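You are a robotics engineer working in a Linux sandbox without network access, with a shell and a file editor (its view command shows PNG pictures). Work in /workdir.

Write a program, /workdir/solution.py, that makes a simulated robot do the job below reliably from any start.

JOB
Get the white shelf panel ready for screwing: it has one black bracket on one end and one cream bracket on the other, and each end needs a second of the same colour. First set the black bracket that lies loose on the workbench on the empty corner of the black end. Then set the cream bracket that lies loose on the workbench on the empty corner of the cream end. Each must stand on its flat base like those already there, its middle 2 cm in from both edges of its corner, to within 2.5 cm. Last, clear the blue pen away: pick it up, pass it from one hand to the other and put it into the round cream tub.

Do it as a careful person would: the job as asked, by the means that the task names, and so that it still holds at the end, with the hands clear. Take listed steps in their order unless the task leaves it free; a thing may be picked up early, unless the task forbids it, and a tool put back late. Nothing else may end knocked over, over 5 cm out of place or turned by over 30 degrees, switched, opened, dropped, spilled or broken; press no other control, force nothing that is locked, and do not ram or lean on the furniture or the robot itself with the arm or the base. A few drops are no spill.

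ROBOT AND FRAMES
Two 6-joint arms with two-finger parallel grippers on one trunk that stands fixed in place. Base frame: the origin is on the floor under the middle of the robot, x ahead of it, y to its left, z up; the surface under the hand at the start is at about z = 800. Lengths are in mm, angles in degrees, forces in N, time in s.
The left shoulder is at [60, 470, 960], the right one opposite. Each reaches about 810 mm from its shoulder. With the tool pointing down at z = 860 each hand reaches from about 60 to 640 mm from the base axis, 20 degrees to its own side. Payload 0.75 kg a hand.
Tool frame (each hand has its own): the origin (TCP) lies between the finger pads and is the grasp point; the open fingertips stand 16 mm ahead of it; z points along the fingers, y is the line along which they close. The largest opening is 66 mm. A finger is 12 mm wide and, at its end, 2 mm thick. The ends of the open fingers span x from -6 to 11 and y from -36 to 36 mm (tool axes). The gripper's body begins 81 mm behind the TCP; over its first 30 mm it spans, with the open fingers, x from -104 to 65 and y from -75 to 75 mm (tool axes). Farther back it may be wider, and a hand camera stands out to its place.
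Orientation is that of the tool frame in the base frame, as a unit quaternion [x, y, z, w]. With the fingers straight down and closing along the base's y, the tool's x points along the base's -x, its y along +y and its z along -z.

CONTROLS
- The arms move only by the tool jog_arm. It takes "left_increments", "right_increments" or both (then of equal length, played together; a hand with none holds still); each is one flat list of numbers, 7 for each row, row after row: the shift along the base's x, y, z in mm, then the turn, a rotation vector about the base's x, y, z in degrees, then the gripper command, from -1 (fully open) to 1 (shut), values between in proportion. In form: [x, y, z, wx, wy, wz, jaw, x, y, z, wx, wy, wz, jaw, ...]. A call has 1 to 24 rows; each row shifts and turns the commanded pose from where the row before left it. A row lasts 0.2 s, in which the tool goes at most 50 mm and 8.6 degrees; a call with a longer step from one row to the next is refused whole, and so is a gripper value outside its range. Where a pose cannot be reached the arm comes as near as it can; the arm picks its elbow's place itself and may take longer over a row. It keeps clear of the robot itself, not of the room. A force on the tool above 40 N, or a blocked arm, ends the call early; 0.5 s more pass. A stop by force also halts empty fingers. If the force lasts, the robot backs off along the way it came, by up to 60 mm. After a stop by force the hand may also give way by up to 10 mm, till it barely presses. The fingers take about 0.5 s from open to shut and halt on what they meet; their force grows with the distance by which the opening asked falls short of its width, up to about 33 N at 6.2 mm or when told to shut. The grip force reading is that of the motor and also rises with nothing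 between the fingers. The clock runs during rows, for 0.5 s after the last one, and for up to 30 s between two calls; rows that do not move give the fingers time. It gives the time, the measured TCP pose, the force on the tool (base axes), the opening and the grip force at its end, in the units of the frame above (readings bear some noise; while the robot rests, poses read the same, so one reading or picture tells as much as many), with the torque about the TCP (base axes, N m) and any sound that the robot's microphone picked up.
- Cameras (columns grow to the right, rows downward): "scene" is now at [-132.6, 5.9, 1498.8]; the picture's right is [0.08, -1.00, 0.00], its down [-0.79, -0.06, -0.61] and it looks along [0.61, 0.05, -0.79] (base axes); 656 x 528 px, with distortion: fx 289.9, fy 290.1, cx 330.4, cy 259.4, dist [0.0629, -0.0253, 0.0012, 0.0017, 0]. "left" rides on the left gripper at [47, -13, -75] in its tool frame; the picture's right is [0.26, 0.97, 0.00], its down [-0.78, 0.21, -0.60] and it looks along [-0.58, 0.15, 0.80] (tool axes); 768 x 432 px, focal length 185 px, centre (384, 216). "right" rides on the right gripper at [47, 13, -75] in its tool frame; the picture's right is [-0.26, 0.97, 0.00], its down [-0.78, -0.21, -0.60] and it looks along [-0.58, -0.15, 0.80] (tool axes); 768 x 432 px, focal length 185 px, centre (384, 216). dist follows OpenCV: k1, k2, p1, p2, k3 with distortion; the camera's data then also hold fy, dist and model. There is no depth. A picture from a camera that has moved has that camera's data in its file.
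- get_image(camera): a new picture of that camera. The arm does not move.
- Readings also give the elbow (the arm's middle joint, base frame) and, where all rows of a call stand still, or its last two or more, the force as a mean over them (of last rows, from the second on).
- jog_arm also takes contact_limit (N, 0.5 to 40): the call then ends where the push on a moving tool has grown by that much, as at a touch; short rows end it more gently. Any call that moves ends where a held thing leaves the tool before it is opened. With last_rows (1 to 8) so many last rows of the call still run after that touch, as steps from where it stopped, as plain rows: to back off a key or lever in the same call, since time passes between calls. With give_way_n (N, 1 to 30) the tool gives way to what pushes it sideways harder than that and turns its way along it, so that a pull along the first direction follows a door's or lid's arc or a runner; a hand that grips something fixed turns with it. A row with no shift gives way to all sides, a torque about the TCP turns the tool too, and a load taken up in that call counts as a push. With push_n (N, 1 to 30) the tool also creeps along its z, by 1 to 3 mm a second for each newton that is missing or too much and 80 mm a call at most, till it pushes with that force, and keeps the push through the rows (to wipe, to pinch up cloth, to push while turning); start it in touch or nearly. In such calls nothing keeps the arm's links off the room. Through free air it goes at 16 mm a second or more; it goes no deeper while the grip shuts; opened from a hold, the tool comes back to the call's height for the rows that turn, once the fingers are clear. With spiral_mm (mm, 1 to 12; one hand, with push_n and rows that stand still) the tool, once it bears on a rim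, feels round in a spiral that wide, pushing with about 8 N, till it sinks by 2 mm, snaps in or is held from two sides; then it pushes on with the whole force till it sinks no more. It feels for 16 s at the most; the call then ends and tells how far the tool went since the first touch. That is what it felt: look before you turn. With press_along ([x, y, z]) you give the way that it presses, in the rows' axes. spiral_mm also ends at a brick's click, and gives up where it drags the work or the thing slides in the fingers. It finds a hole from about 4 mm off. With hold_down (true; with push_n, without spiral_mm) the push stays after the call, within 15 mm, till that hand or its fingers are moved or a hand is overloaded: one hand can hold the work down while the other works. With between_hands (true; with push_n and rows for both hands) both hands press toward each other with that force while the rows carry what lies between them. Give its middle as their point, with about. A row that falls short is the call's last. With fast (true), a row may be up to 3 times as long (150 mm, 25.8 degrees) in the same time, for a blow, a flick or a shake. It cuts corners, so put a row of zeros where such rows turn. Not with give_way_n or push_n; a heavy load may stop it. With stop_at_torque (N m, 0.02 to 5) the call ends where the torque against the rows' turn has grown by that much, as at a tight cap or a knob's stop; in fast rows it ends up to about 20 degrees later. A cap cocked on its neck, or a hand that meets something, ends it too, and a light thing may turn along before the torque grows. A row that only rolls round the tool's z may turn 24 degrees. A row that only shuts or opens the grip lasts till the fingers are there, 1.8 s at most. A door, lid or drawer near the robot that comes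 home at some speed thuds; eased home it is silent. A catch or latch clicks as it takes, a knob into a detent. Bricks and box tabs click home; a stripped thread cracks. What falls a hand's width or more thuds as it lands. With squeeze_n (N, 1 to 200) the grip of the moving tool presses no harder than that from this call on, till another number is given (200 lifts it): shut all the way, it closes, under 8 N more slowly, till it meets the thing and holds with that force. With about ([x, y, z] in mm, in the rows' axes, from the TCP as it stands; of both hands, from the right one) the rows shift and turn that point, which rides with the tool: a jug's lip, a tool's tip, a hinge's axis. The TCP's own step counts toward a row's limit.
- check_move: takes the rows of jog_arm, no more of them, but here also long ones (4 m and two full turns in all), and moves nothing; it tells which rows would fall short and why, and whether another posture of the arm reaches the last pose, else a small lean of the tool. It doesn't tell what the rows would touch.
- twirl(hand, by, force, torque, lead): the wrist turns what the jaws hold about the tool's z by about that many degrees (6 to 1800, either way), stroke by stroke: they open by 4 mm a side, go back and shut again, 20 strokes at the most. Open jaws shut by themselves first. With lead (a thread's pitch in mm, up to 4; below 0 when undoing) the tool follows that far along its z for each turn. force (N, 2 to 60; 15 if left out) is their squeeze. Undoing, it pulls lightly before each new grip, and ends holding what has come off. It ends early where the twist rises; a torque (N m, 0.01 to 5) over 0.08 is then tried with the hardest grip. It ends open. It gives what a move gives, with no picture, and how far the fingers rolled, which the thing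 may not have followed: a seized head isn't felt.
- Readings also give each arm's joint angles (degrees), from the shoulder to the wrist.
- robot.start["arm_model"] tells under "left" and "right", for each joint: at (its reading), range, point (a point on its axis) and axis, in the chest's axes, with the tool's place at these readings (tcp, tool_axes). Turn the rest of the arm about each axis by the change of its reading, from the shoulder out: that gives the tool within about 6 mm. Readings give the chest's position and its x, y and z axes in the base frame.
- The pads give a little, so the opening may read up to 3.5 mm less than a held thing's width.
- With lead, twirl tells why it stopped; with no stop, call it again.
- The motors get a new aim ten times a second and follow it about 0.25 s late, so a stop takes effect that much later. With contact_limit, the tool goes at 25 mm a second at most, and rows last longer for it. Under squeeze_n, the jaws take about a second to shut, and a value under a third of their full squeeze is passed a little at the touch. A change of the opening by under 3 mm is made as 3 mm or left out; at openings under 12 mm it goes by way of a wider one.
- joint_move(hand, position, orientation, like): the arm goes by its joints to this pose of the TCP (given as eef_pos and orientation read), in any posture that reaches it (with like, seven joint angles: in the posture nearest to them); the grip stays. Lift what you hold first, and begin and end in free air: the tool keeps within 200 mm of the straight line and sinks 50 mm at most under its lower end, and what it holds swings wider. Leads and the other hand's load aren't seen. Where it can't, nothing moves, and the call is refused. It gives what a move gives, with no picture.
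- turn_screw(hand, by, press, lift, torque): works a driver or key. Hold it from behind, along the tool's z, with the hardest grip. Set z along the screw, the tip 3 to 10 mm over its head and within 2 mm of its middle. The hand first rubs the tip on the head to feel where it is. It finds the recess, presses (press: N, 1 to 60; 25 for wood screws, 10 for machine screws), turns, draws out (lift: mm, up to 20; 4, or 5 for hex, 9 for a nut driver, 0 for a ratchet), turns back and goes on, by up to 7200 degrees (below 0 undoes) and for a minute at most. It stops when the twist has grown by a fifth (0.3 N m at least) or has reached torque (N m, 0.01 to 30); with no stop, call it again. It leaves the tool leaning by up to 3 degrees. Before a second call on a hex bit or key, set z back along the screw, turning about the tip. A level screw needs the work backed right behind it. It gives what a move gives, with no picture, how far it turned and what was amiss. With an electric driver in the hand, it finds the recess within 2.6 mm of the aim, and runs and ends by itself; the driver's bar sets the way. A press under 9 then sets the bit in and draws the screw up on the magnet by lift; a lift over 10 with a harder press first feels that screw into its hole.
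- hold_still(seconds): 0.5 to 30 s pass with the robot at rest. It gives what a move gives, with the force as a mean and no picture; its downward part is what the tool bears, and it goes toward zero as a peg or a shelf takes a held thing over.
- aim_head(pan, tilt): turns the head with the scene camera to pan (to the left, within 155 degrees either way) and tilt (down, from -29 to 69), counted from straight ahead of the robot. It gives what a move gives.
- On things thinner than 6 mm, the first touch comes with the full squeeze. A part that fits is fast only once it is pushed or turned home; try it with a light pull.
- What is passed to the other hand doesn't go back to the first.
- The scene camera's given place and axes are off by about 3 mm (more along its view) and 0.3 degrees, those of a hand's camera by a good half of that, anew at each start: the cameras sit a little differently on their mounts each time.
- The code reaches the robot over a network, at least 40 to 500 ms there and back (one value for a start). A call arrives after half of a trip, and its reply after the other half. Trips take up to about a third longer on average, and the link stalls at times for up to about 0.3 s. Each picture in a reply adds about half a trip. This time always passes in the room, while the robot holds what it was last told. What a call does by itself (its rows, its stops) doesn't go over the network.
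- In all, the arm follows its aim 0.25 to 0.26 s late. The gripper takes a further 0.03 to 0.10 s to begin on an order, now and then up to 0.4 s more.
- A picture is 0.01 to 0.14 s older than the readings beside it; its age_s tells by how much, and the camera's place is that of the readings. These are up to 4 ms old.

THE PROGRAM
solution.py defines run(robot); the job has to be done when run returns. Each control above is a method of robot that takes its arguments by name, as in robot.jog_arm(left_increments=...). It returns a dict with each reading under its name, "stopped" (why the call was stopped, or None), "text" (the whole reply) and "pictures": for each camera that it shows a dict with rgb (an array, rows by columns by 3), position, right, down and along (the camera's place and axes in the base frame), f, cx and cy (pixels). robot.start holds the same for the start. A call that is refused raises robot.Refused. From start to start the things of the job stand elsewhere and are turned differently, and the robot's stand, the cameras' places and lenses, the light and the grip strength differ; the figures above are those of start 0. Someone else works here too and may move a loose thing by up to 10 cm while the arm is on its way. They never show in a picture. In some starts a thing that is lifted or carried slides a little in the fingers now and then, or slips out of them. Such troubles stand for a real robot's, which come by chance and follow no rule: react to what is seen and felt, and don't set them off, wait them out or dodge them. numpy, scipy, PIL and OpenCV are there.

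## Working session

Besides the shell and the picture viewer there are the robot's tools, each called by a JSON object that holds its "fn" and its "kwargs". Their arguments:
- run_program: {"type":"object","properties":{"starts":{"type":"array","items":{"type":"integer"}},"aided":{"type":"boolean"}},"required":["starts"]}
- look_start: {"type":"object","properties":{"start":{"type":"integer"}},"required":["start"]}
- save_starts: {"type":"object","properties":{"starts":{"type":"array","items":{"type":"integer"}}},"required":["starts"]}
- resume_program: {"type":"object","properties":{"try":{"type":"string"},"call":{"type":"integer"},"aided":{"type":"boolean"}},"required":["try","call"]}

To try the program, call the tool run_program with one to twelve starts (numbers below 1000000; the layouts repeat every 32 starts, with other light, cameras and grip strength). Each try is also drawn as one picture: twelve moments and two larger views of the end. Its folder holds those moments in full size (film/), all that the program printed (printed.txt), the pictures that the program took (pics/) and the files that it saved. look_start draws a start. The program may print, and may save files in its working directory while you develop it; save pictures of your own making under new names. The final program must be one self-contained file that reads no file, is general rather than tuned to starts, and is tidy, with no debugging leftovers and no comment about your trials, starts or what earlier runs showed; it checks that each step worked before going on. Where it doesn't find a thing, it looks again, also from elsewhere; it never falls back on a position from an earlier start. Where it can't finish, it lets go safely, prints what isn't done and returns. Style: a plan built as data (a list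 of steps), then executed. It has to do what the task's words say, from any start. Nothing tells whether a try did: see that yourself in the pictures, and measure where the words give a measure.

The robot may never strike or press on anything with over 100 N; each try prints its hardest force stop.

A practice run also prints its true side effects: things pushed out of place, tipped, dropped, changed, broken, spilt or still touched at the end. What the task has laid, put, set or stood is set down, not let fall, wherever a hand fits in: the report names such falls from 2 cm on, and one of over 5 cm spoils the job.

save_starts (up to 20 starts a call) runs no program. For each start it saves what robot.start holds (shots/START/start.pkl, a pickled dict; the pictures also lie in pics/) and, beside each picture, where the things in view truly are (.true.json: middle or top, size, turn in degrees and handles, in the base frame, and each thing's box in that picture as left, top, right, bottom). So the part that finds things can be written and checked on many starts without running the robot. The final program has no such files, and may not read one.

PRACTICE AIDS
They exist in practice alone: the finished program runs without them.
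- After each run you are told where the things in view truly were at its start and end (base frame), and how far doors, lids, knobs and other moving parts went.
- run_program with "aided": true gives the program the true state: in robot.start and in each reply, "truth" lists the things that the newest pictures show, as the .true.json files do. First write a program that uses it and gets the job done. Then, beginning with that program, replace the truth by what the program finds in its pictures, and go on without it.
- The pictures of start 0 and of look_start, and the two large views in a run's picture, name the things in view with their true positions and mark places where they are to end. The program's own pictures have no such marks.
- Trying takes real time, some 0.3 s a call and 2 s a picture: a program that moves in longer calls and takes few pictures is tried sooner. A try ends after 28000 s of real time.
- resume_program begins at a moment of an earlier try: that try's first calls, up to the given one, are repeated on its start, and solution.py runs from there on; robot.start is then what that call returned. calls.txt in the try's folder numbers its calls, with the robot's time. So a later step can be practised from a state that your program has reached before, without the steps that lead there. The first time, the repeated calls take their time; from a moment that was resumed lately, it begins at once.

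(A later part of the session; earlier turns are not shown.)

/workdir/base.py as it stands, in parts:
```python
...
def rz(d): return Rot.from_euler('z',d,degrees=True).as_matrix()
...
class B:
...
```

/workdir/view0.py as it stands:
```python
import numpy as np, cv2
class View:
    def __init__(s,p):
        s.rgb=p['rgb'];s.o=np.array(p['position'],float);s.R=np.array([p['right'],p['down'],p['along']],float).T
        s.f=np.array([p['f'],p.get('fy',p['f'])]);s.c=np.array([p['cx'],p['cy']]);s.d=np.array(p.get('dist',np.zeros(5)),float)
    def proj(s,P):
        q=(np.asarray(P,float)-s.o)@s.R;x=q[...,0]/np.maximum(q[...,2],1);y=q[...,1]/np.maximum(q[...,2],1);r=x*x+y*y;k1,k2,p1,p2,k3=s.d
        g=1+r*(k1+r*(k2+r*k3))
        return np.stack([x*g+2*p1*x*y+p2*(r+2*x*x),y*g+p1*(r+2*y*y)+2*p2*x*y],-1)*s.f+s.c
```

View /workdir/tmp/a.png

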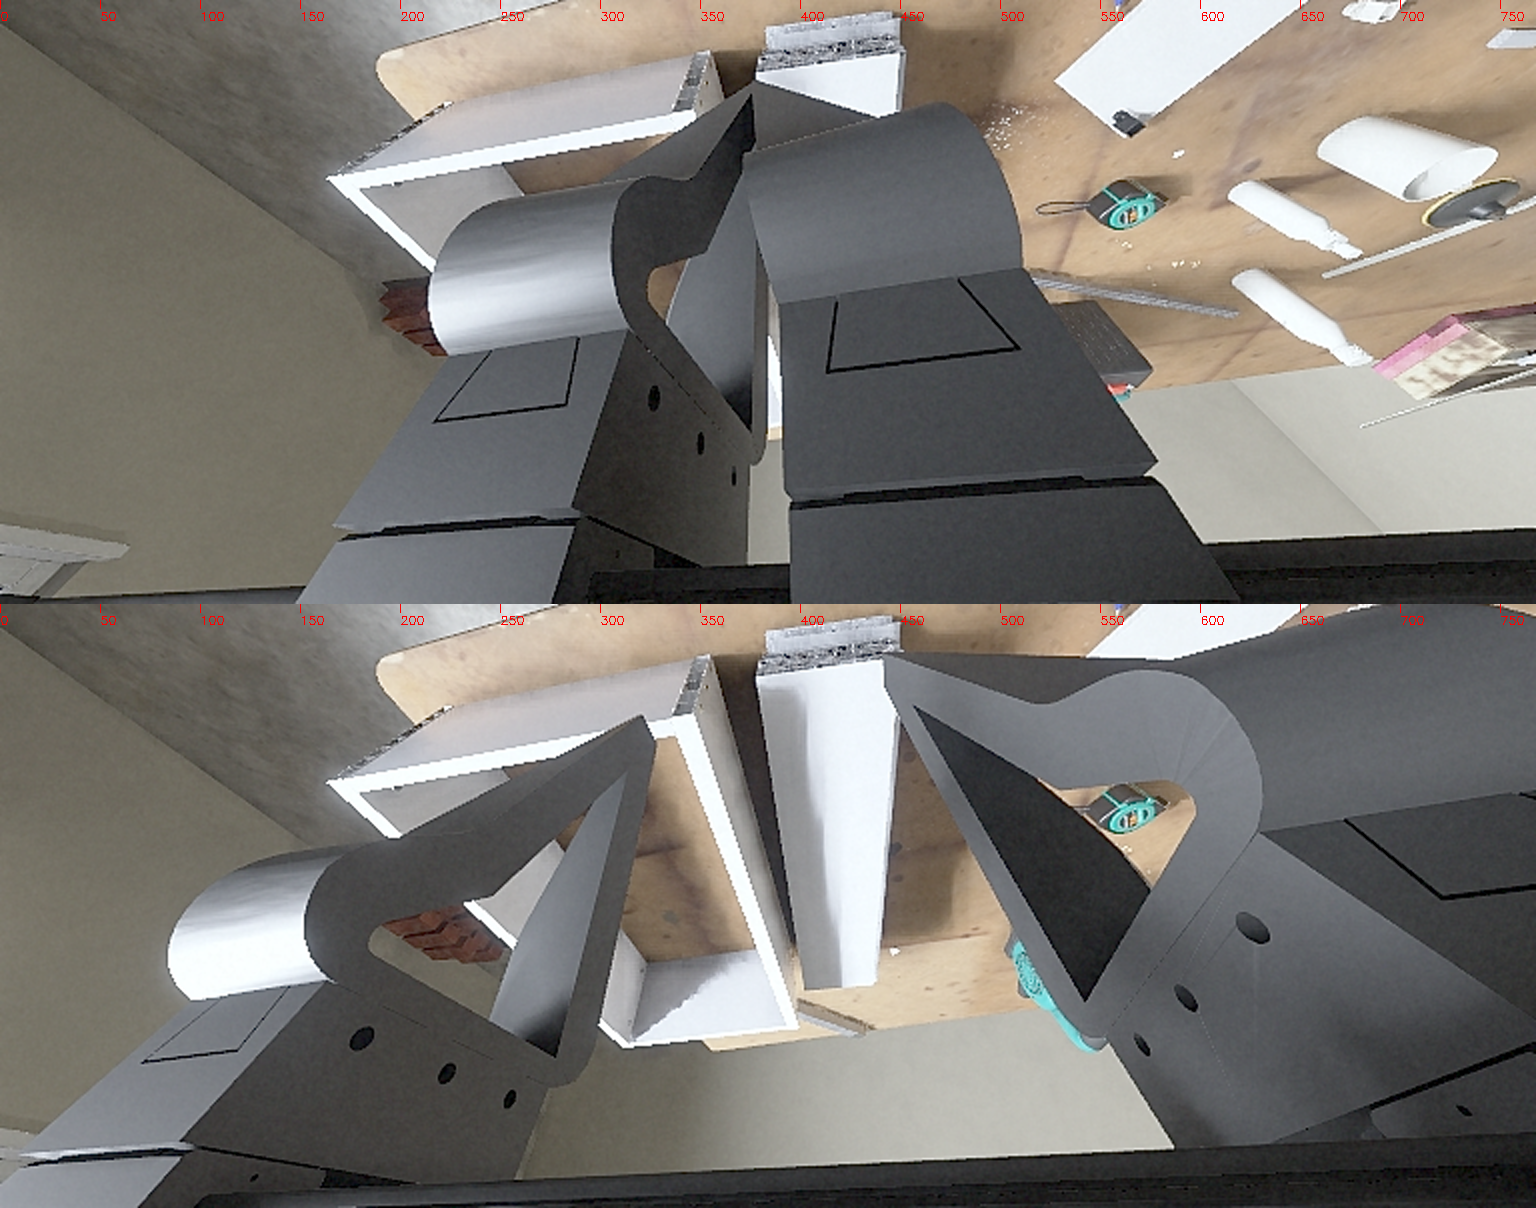

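View /workdir/tmp/b.png

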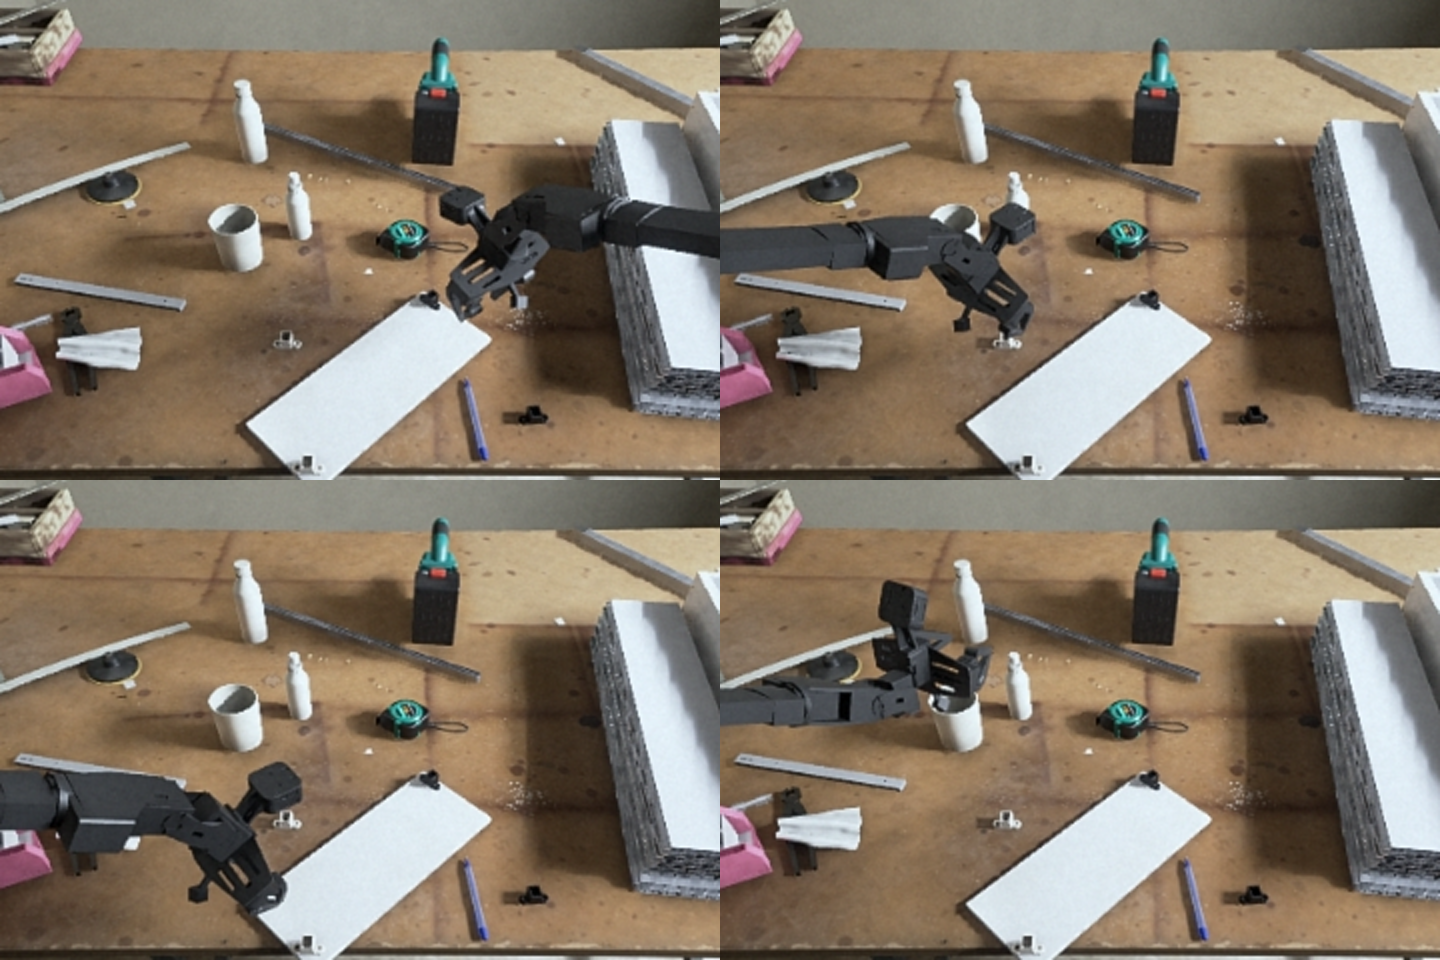

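```bash
cd /workdir && python3 - <<'E'
import pickle,numpy as np,cv2
from view0 import *
from scipy.optimize import least_squares
from scipy.spatial.transform import Rotation as Rot
np.set_printoptions(precision=3,suppress=True,linewidth=200)
s=pickle.load(open('shots/1/start.pkl','rb'))
for h in('left','right'):
    v=View(s['pictures'][h]);R=Rot.from_quat(s[h+'_orientation']).as_matrix();p=np.array(s[h+'_eef_pos'])
    v.o=R.T@(v.o-p);v.R=R.T@v.R;print(v.o,v.R.T)
pts={'bumpbase in':((315,295),(165,318)),'bumpbase out':((223.5,307.5),(96,328)),'hole':((327.5,329),(181,347)),'back':((380,361),(282.5,370.5)),'tip':((377.5,170),(320.5,186)),'top in':((325,218.5),(182.5,250.5)),'top out':((250,229),(130,259)),'base out':((166.5,392.5),(10,403)),'base in':((286,384),(91,397))}
for k,(a,b) in pts.items():
    r=least_squares(lambda x:np.r_[v.proj(x)-a,v.proj(x-[0,33,0])-b],[0,0,-20.]);print(k,r.x.round(1),r.fun.round(1))
for k,(a,b) in {'bumpbase in+':((389,281.5),(629,243.5)),'tip+':((378,170),(441.5,155))}.items():
    r=least_squares(lambda x:np.r_[v.proj(x)-a,v.proj(x+[0,33,0])-b],[0,0,-20.]);print(k,r.x.round(1),r.fun.round(1))
E
cat > calib.py <<'E'
import pickle,numpy as np,cv2,copy,sys
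from view0 import *; from base import rz; from kin import rod
from scipy.optimize import least_squares
from scipy.ndimage import map_coordinates
from scipy.spatial.transform import Rotation as Rot
np.set_printoptions(precision=1,suppress=True,linewidth=200)
def moved(v,tcp,x):
    w=copy.copy(v);D=rod(np.radians(x[3:]));w.R=D@v.R;w.o=tcp+x[:3]+D@(v.o-tcp);return w
def fit(v,tcp,cen,yaw):
    im=cv2.GaussianBlur(v.rgb.astype(np.float32),(0,0),.8);warm=(im[...,0]-im[...,2])/(im[...,0]+im[...,2]+10);B=im[...,2]
    C=np.array([[175,68.5,5],[-175,68.5,5],[-175,-68.5,5],[175,-68.5,5],[175,68.5,5]])@rz(yaw).T+cen
    P=[];N=[];Tn=[];I=[]
    for i in range(4):
        t=(C[i+1]-C[i]);L=np.linalg.norm(t);t/=L;n=np.cross(t,[0,0,1])
        for a in np.arange(4,L-3,4):
            p=C[i]+a*t
            if (v.o-p)@n>0:p=p-[0,0,10]
            P.append(p);N.append(n);Tn.append(t);I.append(i)
    P,N,Tn,I=map(np.array,(P,N,Tn,I));x=np.zeros(6)
    for rng in(40,20,8,5):
        w=moved(v,tcp,x);u=w.proj(P);t=w.proj(P+Tn)-u;n=np.c_[t[:,1],-t[:,0]];n/=np.linalg.norm(n,axis=1)[:,None]+1e-9;n*=np.sign(((w.proj(P+N)-u)*n).sum(1))[:,None]
        s=np.arange(-rng-4,rng+4.1,.5);q=u[:,None]+s[None,:,None]*n[:,None]
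        W=map_coordinates(warm,[q[...,1],q[...,0]],order=1,cval=np.nan);b=map_coordinates(im[...,0],[q[...,1],q[...,0]],order=1);bb=map_coordinates(B,[q[...,1],q[...,0]],order=1)
        g=np.nan_to_num(W[:,10:-6]-W[:,6:-10])*(bb[:,:-16]>1.6*bb[:,16:])*(bb[:,:-16]>90)
        k=g.argmax(1);ok=g.max(1)>.05;m=u+s[k+8,None]*n
        r=least_squares(lambda x:np.r_[((moved(v,tcp,x).proj(P[ok])-m[ok])*n[ok]).sum(1),x[:3]/10,x[3:]/6],x,loss='cauchy');x=r.x
    good=np.abs(r.fun[:-6])<1.5
    return x,np.bincount(I[ok][good],minlength=4),np.sqrt(np.diag(np.linalg.inv(r.jac.T@r.jac)))
if __name__=='__main__':
  for st in(1,2,3,5):
    log=pickle.load(open(f'runs/003_start{st}/log.pkl','rb'))
    cen=np.array([382,{1:7,2:-43,3:-143,5:-93}[st],805.])
    for tag,c,r,last in log:
        if tag not in('low','high') or c=='scene': continue
        v=View(r['pictures'][c]);tcp=np.array(last[c+'_eef_pos']);R=Rot.from_quat(last[c+'_orientation']).as_matrix()
        x,n,sd=fit(v,tcp,cen,-45)
        if np.sort(n)[0]>=3: print(st,c,tcp.round(),'dp',x[:3],'rot',x[3:],'tool dp',x[:3]@R,'rot',x[3:]@R,n,sd[:3].max().round(1))
E
python3 calib.py
```

```text
[ 47.471 -13.047 -74.656] [[ 0.255  0.967 -0.002]
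 [-0.775  0.204 -0.598]
 [-0.578  0.154  0.802]]
[ 47.02   12.203 -74.17 ] [[-0.257  0.966 -0.001]
 [-0.776 -0.207 -0.596]
 [-0.576 -0.152  0.803]]
bumpbase in [ 21.   -7.  -56.5] [-0.  -0.2  0.   0.3]
bumpbase out [ 21.2 -26.  -56.4] [ 0.   0.2 -0.  -0.2]
hole [ 14.6  -6.9 -59.5] [-0.  -0.1  0.   0.1]
back [-18.2  -6.3 -55.6] [ 0.   0.3 -0.  -0.3]
tip [10.3 -0.9 18.2] [ 0.2  0.7 -0.2 -0.7]
top in [ 29.7  -3.7 -46.9] [ 0.   0.1 -0.  -0.1]
top out [ 29.7 -21.  -45.1] [ 0.3  1.2 -0.3 -1.3]
base out [ 21. -26. -68.] [-0.1 -0.9  0.1  1.1]
base in [ 21.1  -7.2 -68.1] [-0.1 -1.1  0.1  1.3]
bumpbase in+ [ 21.5   6.3 -56.6] [-0. -0.  0.  0.]
tip+ [10.1 -0.7 18.8] [ 0.1  0.5 -0.1 -0.5]
1 right [ 322. -132.  944.] dp [3.1 1.5 2.5] rot [1.  1.5 0.9] tool dp [-3.3  1.1 -2.6] rot [-1.1  1.4 -0.9] [33 19 71 25] 1.5
1 right [ 464. -136.  958.] dp [0.7 2.3 2. ] rot [1.1 0.9 0.9] tool dp [-2.5  1.3 -1.5] rot [-1.6  0.  -0.6] [70 14 30 25] 1.8
1 right [399. -41. 900.] dp [ 0.3 -1.   3.8] rot [0.6 0.7 0.3] tool dp [-1.  -0.9 -3.7] rot [-1.  -0.1  0.1] [47 22 31 25] 0.9
1 left [302. 151. 945.] dp [-7.6 -7.2  1. ] rot [-0.4 -2.6  1.2] tool dp [ -1.4 -10.4  -0.6] rot [-2.1 -1.8 -0.5] [81 20 52 27] 2.3
1 left [300. 150. 881.] dp [-11.1  -7.1   6.5] rot [ 1.2 -3.5  0.7] tool dp [ -1.2 -13.1  -6.5] rot [-3.5 -1.2  0.5] [82  5 44 22] 2.7
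2 right [ 320. -182.  945.] dp [ 9.1 -0.4 -5.1] rot [-0.9  2.   6. ] tool dp [-9.1 -0.8  4.9] rot [ 0.9  1.9 -6.1] [38 18 70 26] 1.5
2 right [ 464. -186.  957.] dp [ 5.   4.4 -6.8] rot [-2.2  1.3  5.6] tool dp [-4.7  0.7  8.3] rot [-0.4  2.3 -5.7] [69  7 31 27] 3.3
2 right [400. -92. 899.] dp [ 3.9  0.2 -6.1] rot [-2.6 -0.4  5.1] tool dp [ 0.  -2.8  6.7] rot [-0.3  1.7 -5.5] [36 21 29 25] 1.2
2 left [300. 103. 944.] dp [-3.2  1.2  1.9] rot [0.6 1.  4.1] tool dp [ 2.1 -2.  -2.7] rot [-0.8  1.  -4. ] [82 20 57 27] 2.2
2 left [300. 103. 881.] dp [-1.8  7.5  0. ] rot [-0.4  1.7  4.2] tool dp [ 6.8  2.6 -2.5] rot [ 0.1  0.6 -4.5] [81 12 39 26] 2.1
3 right [ 401. -193.  979.] dp [ 2.3 -0.6  5. ] rot [4.3 0.9 0.6] tool dp [-3.3 -1.9 -4. ] rot [-3.8 -2.   1.1] [84  8 17 26] 3.3
3 right [ 399. -194.  899.] dp [ 3.4 -1.5  5.6] rot [ 3.6  0.4 -0.7] tool dp [-3.8 -3.3 -4.5] rot [-2.5 -1.9  1.9] [78 12 30 25] 1.0
3 left [301.  -0. 939.] dp [-4.5 -3.4 -1.2] rot [ 1.4 -1.5  0.4] tool dp [-0.6 -5.6  1.4] rot [-2.   0.6  0.2] [84 20 62 31] 1.7
3 left [299.   1. 877.] dp [-2.1 -1.4  0.5] rot [ 1.5 -1.3  0.3] tool dp [-0.5 -2.5 -0.4] rot [-1.8  0.7  0.3] [86  3 56 32] 1.6
5 right [ 320. -232.  946.] dp [2.5 1.4 4.3] rot [0.9 1.7 1.8] tool dp [-2.4  1.5 -4.4] rot [-0.8  1.7 -1.8] [47  3 69 26] 1.6
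5 right [ 400. -141.  977.] dp [ 1.4 -3.2  1.5] rot [0.7 0.7 1.5] tool dp [ 0.5 -3.3 -1.9] rot [-1.5  0.1 -1. ] [86 17 18 26] 2.4
5 right [ 401. -139.  899.] dp [ 0.  -3.   3.1] rot [0.3 0.5 1. ] tool dp [ 0.6 -2.2 -3.7] rot [-0.9  0.1 -0.7] [67 20 31 26] 0.8
5 left [303.  53. 938.] dp [-4.2 -2.1 -0.9] rot [1.3 0.  0.9] tool dp [ 0.5 -4.7  0.8] rot [-0.8  1.1 -0.7] [85 20 59 27] 1.7
5 left [303.  52. 878.] dp [-3.3  3.4 -1.8] rot [0.5 0.4 1.1] tool dp [ 4.9 -1.2  0.1] rot [-0.3  0.7 -1.1] [86 13 52 28] 1.8
```

{"fn": "save_starts", "kwargs": {"starts": [32,33,34,35,36,37,38,39,40,41,42,43,44,45,46,47,48,49,50,51]}}

```text
shots/32: start.pkl, pics/000_scene.true.json, pics/000_right.true.json, pics/000_left.true.json
shots/33: start.pkl, pics/000_scene.true.json, pics/000_right.true.json, pics/000_left.true.json
shots/34: start.pkl, pics/000_scene.true.json, pics/000_right.true.json, pics/000_left.true.json
shots/35: start.pkl, pics/000_scene.true.json, pics/000_right.true.json, pics/000_left.true.json
shots/36: start.pkl, pics/000_scene.true.json, pics/000_right.true.json, pics/000_left.true.json
shots/37: start.pkl, pics/000_scene.true.json, pics/000_right.true.json, pics/000_left.true.json
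shots/38: start.pkl, pics/000_scene.true.json, pics/000_right.true.json, pics/000_left.true.json
shots/39: start.pkl, pics/000_scene.true.json, pics/000_right.true.json, pics/000_left.true.json
shots/40: start.pkl, pics/000_scene.true.json, pics/000_right.true.json, pics/000_left.true.json
shots/41: start.pkl, pics/000_scene.true.json, pics/000_right.true.json, pics/000_left.true.json
shots/42: start.pkl, pics/000_scene.true.json, pics/000_right.true.json, pics/000_left.true.json
shots/43: start.pkl, pics/000_scene.true.json, pics/000_right.true.json, pics/000_left.true.json
shots/44: start.pkl, pics/000_scene.true.json, pics/000_right.true.json, pics/000_left.true.json
shots/45: start.pkl, pics/000_scene.true.json, pics/000_right.true.json, pics/000_left.true.json
shots/46: start.pkl, pics/000_scene.true.json, pics/000_right.true.json, pics/000_left.true.json
shots/47: start.pkl, pics/000_scene.true.json, pics/000_right.true.json, pics/000_left.true.json
shots/48: start.pkl, pics/000_scene.true.json, pics/000_right.true.json, pics/000_left.true.json
shots/49: start.pkl, pics/000_scene.true.json, pics/000_right.true.json, pics/000_left.true.json
shots/50: start.pkl, pics/000_scene.true.json, pics/000_right.true.json, pics/000_left.true.json
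shots/51: start.pkl, pics/000_scene.true.json, pics/000_right.true.json, pics/000_left.true.json
```

{"fn": "save_starts", "kwargs": {"starts": [64,65,66,67,68,69,70,71,72,73,74,75,76,77,78,79,80,81,82,83]}}

```text
shots/64: start.pkl, pics/000_scene.true.json, pics/000_right.true.json, pics/000_left.true.json
shots/65: start.pkl, pics/000_scene.true.json, pics/000_right.true.json, pics/000_left.true.json
shots/66: start.pkl, pics/000_scene.true.json, pics/000_right.true.json, pics/000_left.true.json
shots/67: start.pkl, pics/000_scene.true.json, pics/000_right.true.json, pics/000_left.true.json
shots/68: start.pkl, pics/000_scene.true.json, pics/000_right.true.json, pics/000_left.true.json
shots/69: start.pkl, pics/000_scene.true.json, pics/000_right.true.json, pics/000_left.true.json
shots/70: start.pkl, pics/000_scene.true.json, pics/000_right.true.json, pics/000_left.true.json
shots/71: start.pkl, pics/000_scene.true.json, pics/000_right.true.json, pics/000_left.true.json
shots/72: start.pkl, pics/000_scene.true.json, pics/000_right.true.json, pics/000_left.true.json
shots/73: start.pkl, pics/000_scene.true.json, pics/000_right.true.json, pics/000_left.true.json
shots/74: start.pkl, pics/000_scene.true.json, pics/000_right.true.json, pics/000_left.true.json
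shots/75: start.pkl, pics/000_scene.true.json, pics/000_right.true.json, pics/000_left.true.json
shots/76: start.pkl, pics/000_scene.true.json, pics/000_right.true.json, pics/000_left.true.json
shots/77: start.pkl, pics/000_scene.true.json, pics/000_right.true.json, pics/000_left.true.json
shots/78: start.pkl, pics/000_scene.true.json, pics/000_right.true.json, pics/000_left.true.json
shots/79: start.pkl, pics/000_scene.true.json, pics/000_right.true.json, pics/000_left.true.json
shots/80: start.pkl, pics/000_scene.true.json, pics/000_right.true.json, pics/000_left.true.json
shots/81: start.pkl, pics/000_scene.true.json, pics/000_right.true.json, pics/000_left.true.json
shots/82: start.pkl, pics/000_scene.true.json, pics/000_right.true.json, pics/000_left.true.json
shots/83: start.pkl, pics/000_scene.true.json, pics/000_right.true.json, pics/000_left.true.json
```

```bash
cd /workdir
cat > data.py <<'E'
import pickle,json,glob,os,numpy as np
def shots():
    for i in sorted(int(os.path.basename(p)) for p in glob.glob('/workdir/shots/*')):
        s=pickle.load(open(f'/workdir/shots/{i}/start.pkl','rb'));T={}
        things=[t for c in('scene','left','right') for t in json.load(open(f'/workdir/shots/{i}/pics/000_{c}.true.json'))['things']]
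        for t in things:
            k={'shelf panel':'panel','ballpoint pen':'pen','screw tub':'tub'}.get(t['name'])
            if k:T[k]=t
        off=np.array(T['panel']['centre'])-[382,107,805]
        for t in things:
            if t['name']=='shelf bracket':
                c=np.array(t['centre'])-off
                T[('black0' if c[0]>400 else 'cream0') if c[2]>815 else ('cream' if c[1]>100 else 'black')]=t
        yield i,s,T
E
python3 - <<'E'
from data import *; from view0 import *
np.set_printoptions(precision=2,suppress=True,linewidth=200)
tiles=[];S=[]
for i,s,T in shots():
    if i in(32,33,64,65):print(i,{k:(t['centre'],t['yaw']) for k,t in T.items() if k in('panel','black','tub')})
    v=View(s['pictures']['scene']);off=np.array(T['panel']['centre'])-[382,107,805]
    X,Y=np.meshgrid(np.arange(830,180,-3.),np.arange(450,-300,-3.),indexing='ij')
    u=v.proj(np.stack([X,Y,0*X+805],-1)+off).astype(np.float32);o=cv2.remap(v.rgb,u[...,0],u[...,1],1)
    tiles.append(o[...,::-1]);w=np.median(o.reshape(-1,3),0);p=o[149,114].astype(float);S.append(np.r_[w,np.log(w[0]/w[2]),p,np.log(p[0]/p[2])])
S=np.array(S);print(S.min(0),S.max(0),sep='\n')
idx=list(dict.fromkeys(list(S.argmin(0))+list(S.argmax(0))+list(range(20,60))))[:18]
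cv2.imwrite('tmp/a.png',np.vstack([np.hstack([tiles[j] for j in idx[k:k+6]]) for k in range(0,18,6)]))
E
```

```text
32 {'tub': ([625.0, 298.0, 843.0], -90.0), 'panel': ([382.0, 107.0, 805.0], -45.0), 'black': ([331.0, -171.0, 809.0], 135.0)}
33 {'tub': ([639.0, 234.0, 843.0], 132.0), 'panel': ([382.0, 7.0, 805.0], -45.0), 'black': ([322.0, -207.0, 809.0], -84.0)}
64 {'tub': ([625.0, 298.0, 843.0], -90.0), 'panel': ([382.0, 107.0, 805.0], -45.0), 'black': ([331.0, -171.0, 809.0], 134.0)}
65 {'tub': ([639.0, 234.0, 843.0], 132.0), 'panel': ([382.0, 7.0, 805.0], -45.0), 'black': ([322.0, -207.0, 809.0], -84.0)}
[110.    88.    63.     0.43 192.   191.   193.    -0.09]
[208.   163.   123.     0.86 255.   255.   255.     0.16]
```

View /workdir/tmp/a.png

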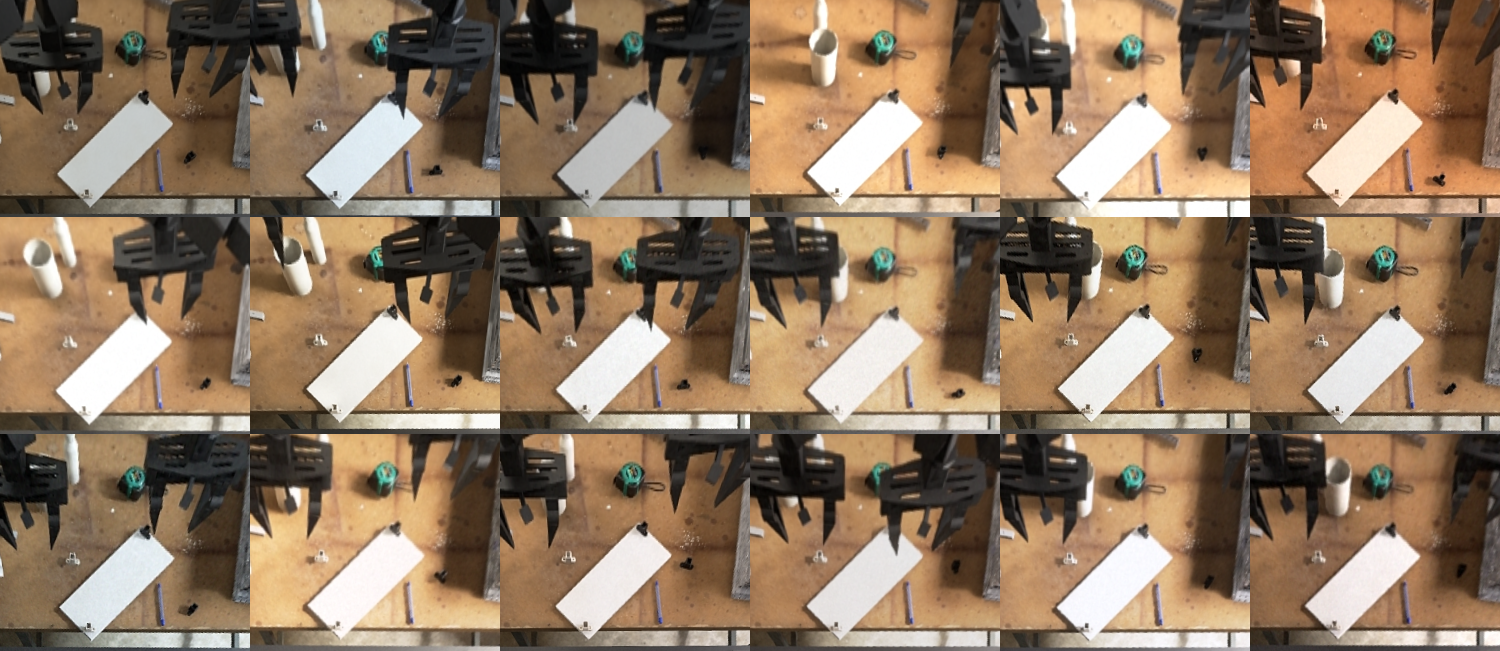

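```bash
cd /workdir && mkdir -p parts && cat > parts/p1_base.py <<'E'
"""Sets two brackets on a shelf panel, then passes a pen from hand to hand into a tub.

Lengths are in mm and angles in degrees. Poses are 4 x 4 matrices, in the base frame
unless they are said to be in a tool's frame.
"""
import copy
import itertools
from collections import namedtuple

import cv2
import numpy as np
from scipy import ndimage
from scipy.optimize import least_squares, minimize
from scipy.spatial.transform import Rotation

BENCH_Z = 800.0
PANEL_LENGTH, PANEL_WIDTH, PANEL_THICKNESS = 350.0, 137.0, 10.0
PANEL_Z = BENCH_Z + PANEL_THICKNESS
INSET = 20.0
PEN_LENGTH, PEN_RADIUS = 134.0, 4.6
TUB_RADIUS, TUB_FOOT_RADIUS, TUB_HEIGHT, TUB_FLOOR = 37.5, 32.0, 85.0, 5.0

FULL_GAP = 66.0
FINGERTIP = np.array([3.0, 0.0, 16.0])
UP = np.array([0.0, 0.0, 1.0])


class Setback(Exception):
    """A step did not work out; it may be tried again after a new look."""


# ---------------------------------------------------------------- geometry

def unit(vectors):
    return vectors / (np.linalg.norm(vectors, axis=-1, keepdims=True) + 1e-12)


def turn(rotation_vector):
    return cv2.Rodrigues(np.radians(np.asarray(rotation_vector, float)))[0]


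def turn_vector(rotation):
    return Rotation.from_matrix(rotation).as_rotvec(degrees=True)


def turn_x(angle):
    return turn([angle, 0, 0])


def turn_y(angle):
    return turn([0, angle, 0])


def turn_z(angle):
    return turn([0, 0, angle])


def bearing(vector):
    return np.degrees(np.arctan2(vector[1], vector[0]))


def frame(origin=(0, 0, 0), axes=np.eye(3)):
    pose = np.eye(4)
    pose[:3, :3], pose[:3, 3] = axes, origin
    return pose


def twist(values):
    """The pose for a shift and a rotation vector."""
    return frame(values[:3], turn(values[3:]))


def step_between(start, end):
    """The shift and the rotation vector, in base axes, from one pose to another."""
    return np.r_[end[:3, 3] - start[:3, 3], turn_vector(end[:3, :3] @ start[:3, :3].T)]


def stepped(pose, step):
    return frame(pose[:3, 3] + step[:3], turn(step[3:]) @ pose[:3, :3])


def shifted(pose, shift):
    return frame(pose[:3, 3] + shift, pose[:3, :3])


def out_of(pose, points):
    return np.asarray(points) @ pose[:3, :3].T + pose[:3, 3]


def into(pose, points):
    return (np.asarray(points) - pose[:3, 3]) @ pose[:3, :3]


def tool_axes(heading, tilt, roll=0.0):
    """Fingers down, swung up by `tilt` towards `heading`, the hand camera underneath."""
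    return turn_z(heading) @ turn_y(180 - tilt) @ turn_z(roll)

E
cat > parts/p3_arm.py <<'E'

# ---------------------------------------------------------------- arms

class Kinematics:
    """Closed-form model of one arm: waist, shoulder, elbow and a three-axis wrist."""

    JOINTS = [0, 1, 3, 4, 5, 6]
    LOWEST = np.array([-165, -90, 33, -125, 12, -168])
    HIGHEST = np.array([165, 66, 168, 125, 118, 168])

    def __init__(self, model, chest):
        points = np.array(model["point"])[self.JOINTS]
        upper = points[2] - points[1]
        self.shoulder = points[1] + chest
        self.upper = np.linalg.norm(upper)
        self.fore = np.linalg.norm(points[4] - points[2])
        self.hand = np.linalg.norm(model["tcp"] - points[4])
        self.mirror = np.sign(model["axis"][0][2])
        ahead = turn_z(self.mirror * model["at"][0])[:, 0]
        self.crook = bearing([upper @ ahead, upper[2]]) + model["at"][1]

    def pose_at(self, joints):
        waist, shoulder, elbow, forearm, wrist, roll = joints
        plane = turn_z(self.mirror * waist)
        upper = plane @ turn_y(shoulder - self.crook)
        fore = plane @ turn_y(shoulder + elbow - 90)
        hand = fore @ turn_x(self.mirror * forearm) @ turn_y(wrist) @ turn_x(self.mirror * roll)
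        reach = self.upper * upper[:, 0] + self.fore * fore[:, 0] + self.hand * hand[:, 0]
        return frame(self.shoulder + reach, hand @ turn_y(90))

    def joints_for(self, pose):
        reach = pose[:3, 3] - self.hand * pose[:3, 2] - self.shoulder
        span, heading = np.linalg.norm(reach), bearing(reach)
        rise = np.degrees(np.arcsin(reach[2] / span))
        links = np.array([self.upper, self.fore])
        cosines = (links ** 2 + span ** 2 - links[::-1] ** 2) / (2 * links * span)
        over, under = np.degrees(np.arccos(np.clip(cosines, -1, 1)))
        shoulder = self.crook - rise - over
        bend = (turn_z(heading) @ turn_y(under - rise)).T @ pose[:3, :3] @ turn_y(-90)
        return np.array([self.mirror * heading, shoulder, 90 - shoulder + under - rise,
                         self.mirror * bearing([-bend[2, 0], bend[1, 0]]),
                         np.degrees(np.arccos(np.clip(bend[0, 0], -1, 1))),
                         self.mirror * bearing([bend[0, 2], bend[0, 1]])])

    def ease(self, *poses):
        """How many degrees the tightest joint has to spare; below 0 is out of reach."""
        joints = np.array([self.joints_for(pose) for pose in poses])
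        return np.minimum(joints - self.LOWEST, self.HIGHEST - joints).min()

    def heading_to(self, point):
        return bearing(point - self.shoulder)

E
cat parts/p1_base.py parts/p3_arm.py > lib.py
cat > hsearch.py <<'E'
from lib import *
import pickle
np.set_printoptions(precision=1,suppress=True,linewidth=200)
s=pickle.load(open('shots/1/start.pkl','rb'))
K={h:Kinematics(s['arm_model'][h],np.array(s['chest position'])) for h in('left','right')}
m,rec=pickle.load(open('runs/003_start1/rec.pkl','rb'))
for h in K:
    E=[step_between(K[h].pose_at(np.array(r[h+'_joint angles'])[Kinematics.JOINTS]),frame(r[h+'_eef_pos'],Rotation.from_quat(r[h+'_orientation']).as_matrix())) for hh,_,r in rec if hh==h]
    q=np.array([20,10,80,30,40,-50.]);print(np.mean(E,0),np.abs(E).max(0),K[h].joints_for(K[h].pose_at(q)))
def boxes(g): return np.array([[-8,12,-g-6,g+6,-8,17],[-13,21,-g-16,g+16,-35,-8],[-18,30,-g-27,g+27,-70,-35],[-25,30,-75,75,-130,-70],[20,68,-32,32,-105,-58],[-112,-20,-24,24,-148,-88],[-35,35,-35,35,-230,-130]],float)
def pts(B): return np.array([p for b in B for p in itertools.product(np.linspace(b[0],b[1],3),np.linspace(b[2],b[3],4),np.linspace(b[4],b[5],3))])
BL,BR=boxes(22),boxes(15);PL,PR=pts(BL),pts(BR)
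def dist(P,B): return np.linalg.norm(np.maximum(0,np.maximum(B[:,::2]-P[:,None],P[:,None]-B[:,1::2])),axis=2).min(1)
cam=np.array([-130,0,1502.])
def ev(x,side,slant):
    px,py,pz,dh,tilt,roll,about=x
    p=np.array([px,py,pz]);L=frame(p,tool_axes(K['left'].heading_to(p)+dh,tilt,roll))
    d=L[:3,:3]@turn_y(slant)[:,2];g=out_of(L,[3,0,6])
    xr=-side*d;zr=unit(-UP+xr*xr[2]);Rr=np.c_[xr,np.cross(zr,xr),zr]@turn_x(about)
    R=frame(g+92*d-Rr@[3,0,11],Rr)
    Lb=shifted(L,-55*L[:3,2]);Rb=shifted(R,-50*R[:3,2])
    e=min(K['left'].ease(L,Lb),K['right'].ease(R,Rb))
    c=min(dist(into(R,out_of(L,PL)),BR).min(),dist(into(L,out_of(R,PR)),BL).min())
    pen=g+np.linspace(-20,80,11)[:,None]*d
    ray=(pen[:,None]+unit(cam-pen)[:,None]*np.arange(5,260,10)[None,:,None]).reshape(-1,3)
    vis=(np.minimum(dist(into(Lb,ray),BL),dist(into(R,ray),BR)).reshape(11,-1).min(1)>4).mean()
    low=min(out_of(L,PL)[:,2].min(),out_of(R,PR)[:,2].min())
    return e,c,vis,low,d,L,R
if __name__=='__main__':
  from scipy.optimize import differential_evolution as de
  for side in(1,-1):
    def cost(x):
        e,c,vis,low,d,L,R=ev(x,side,38);return -min(e,25)-.5*min(c,60)-15*vis+max(0,905-low)+.05*x[2]+.05*abs(x[3])+.05*abs(x[6])
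    for seed in(0,1):
        r=de(cost,[(330,450),(-150,150),(900,1020),(-50,50),(0,70),(-180,180),(-60,60)],seed=seed,maxiter=40,popsize=12,polish=False,tol=0)
        e,c,vis,low,d,L,R=ev(r.x,side,38);print(side,r.x,'ease %.0f clear %.0f vis %.2f low %.0f'%(e,c,vis,low),d.round(2).tolist(),K['left'].joints_for(L),K['right'].joints_for(R))
E
time python3 hsearch.py
```

```text
[-0.   0.1 -0.  -0.1 -0.   0. ] [0.6 0.6 0.6 0.2 0.1 0.2] [ 20.  10.  80.  30.  40. -50.]
[ 0.1  0.1 -0.2  0.  -0.  -0. ] [0.4 0.6 0.7 0.1 0.2 0.2] [ 20.  10.  80.  30.  40. -50.]
1 [ 352.  -110.9  958.9   -0.1   41.4  124.7  -15. ] ease 25 clear 37 vis 1.00 low 908 [0.8, -0.47, -0.36] [  63.3   35.8   65.6    0.1   37.2 -124.9] [29.  25.3 83.1 27.2 70.8 53.4]
1 [ 370.5  -93.3  943.1  -23.3   40.7 -156.9    8.6] ease 28 clear 37 vis 1.00 low 908 [-0.15, -0.96, -0.23] [ 55.5  38.4  63.9  26.9  44.1 114.1] [ 35.4  11.4 102.4  17.2  64.2 126. ]
-1 [ 363.7  -36.2 1005.1  -28.6   68.9   30.3    1.8] ease 25 clear 62 vis 1.00 low 918 [0.33, -0.53, -0.78] [  47.2   22.4   95.    90.6   37.2 -138.1] [  29.9   31.3   82.8   53.8   75.1 -110.7]
-1 [392.  -52.4 995.2 -32.2  67.1  29.3   1.3] ease 28 clear 62 vis 1.00 low 905 [0.3, -0.52, -0.8] [  45.6   29.2   84.4   81.8   40.4 -129.2] [  26.4   35.1   79.7   55.2   77.3 -112.7]
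real	0m12.545s
user	0m11.505s
sys	0m0.191s
```

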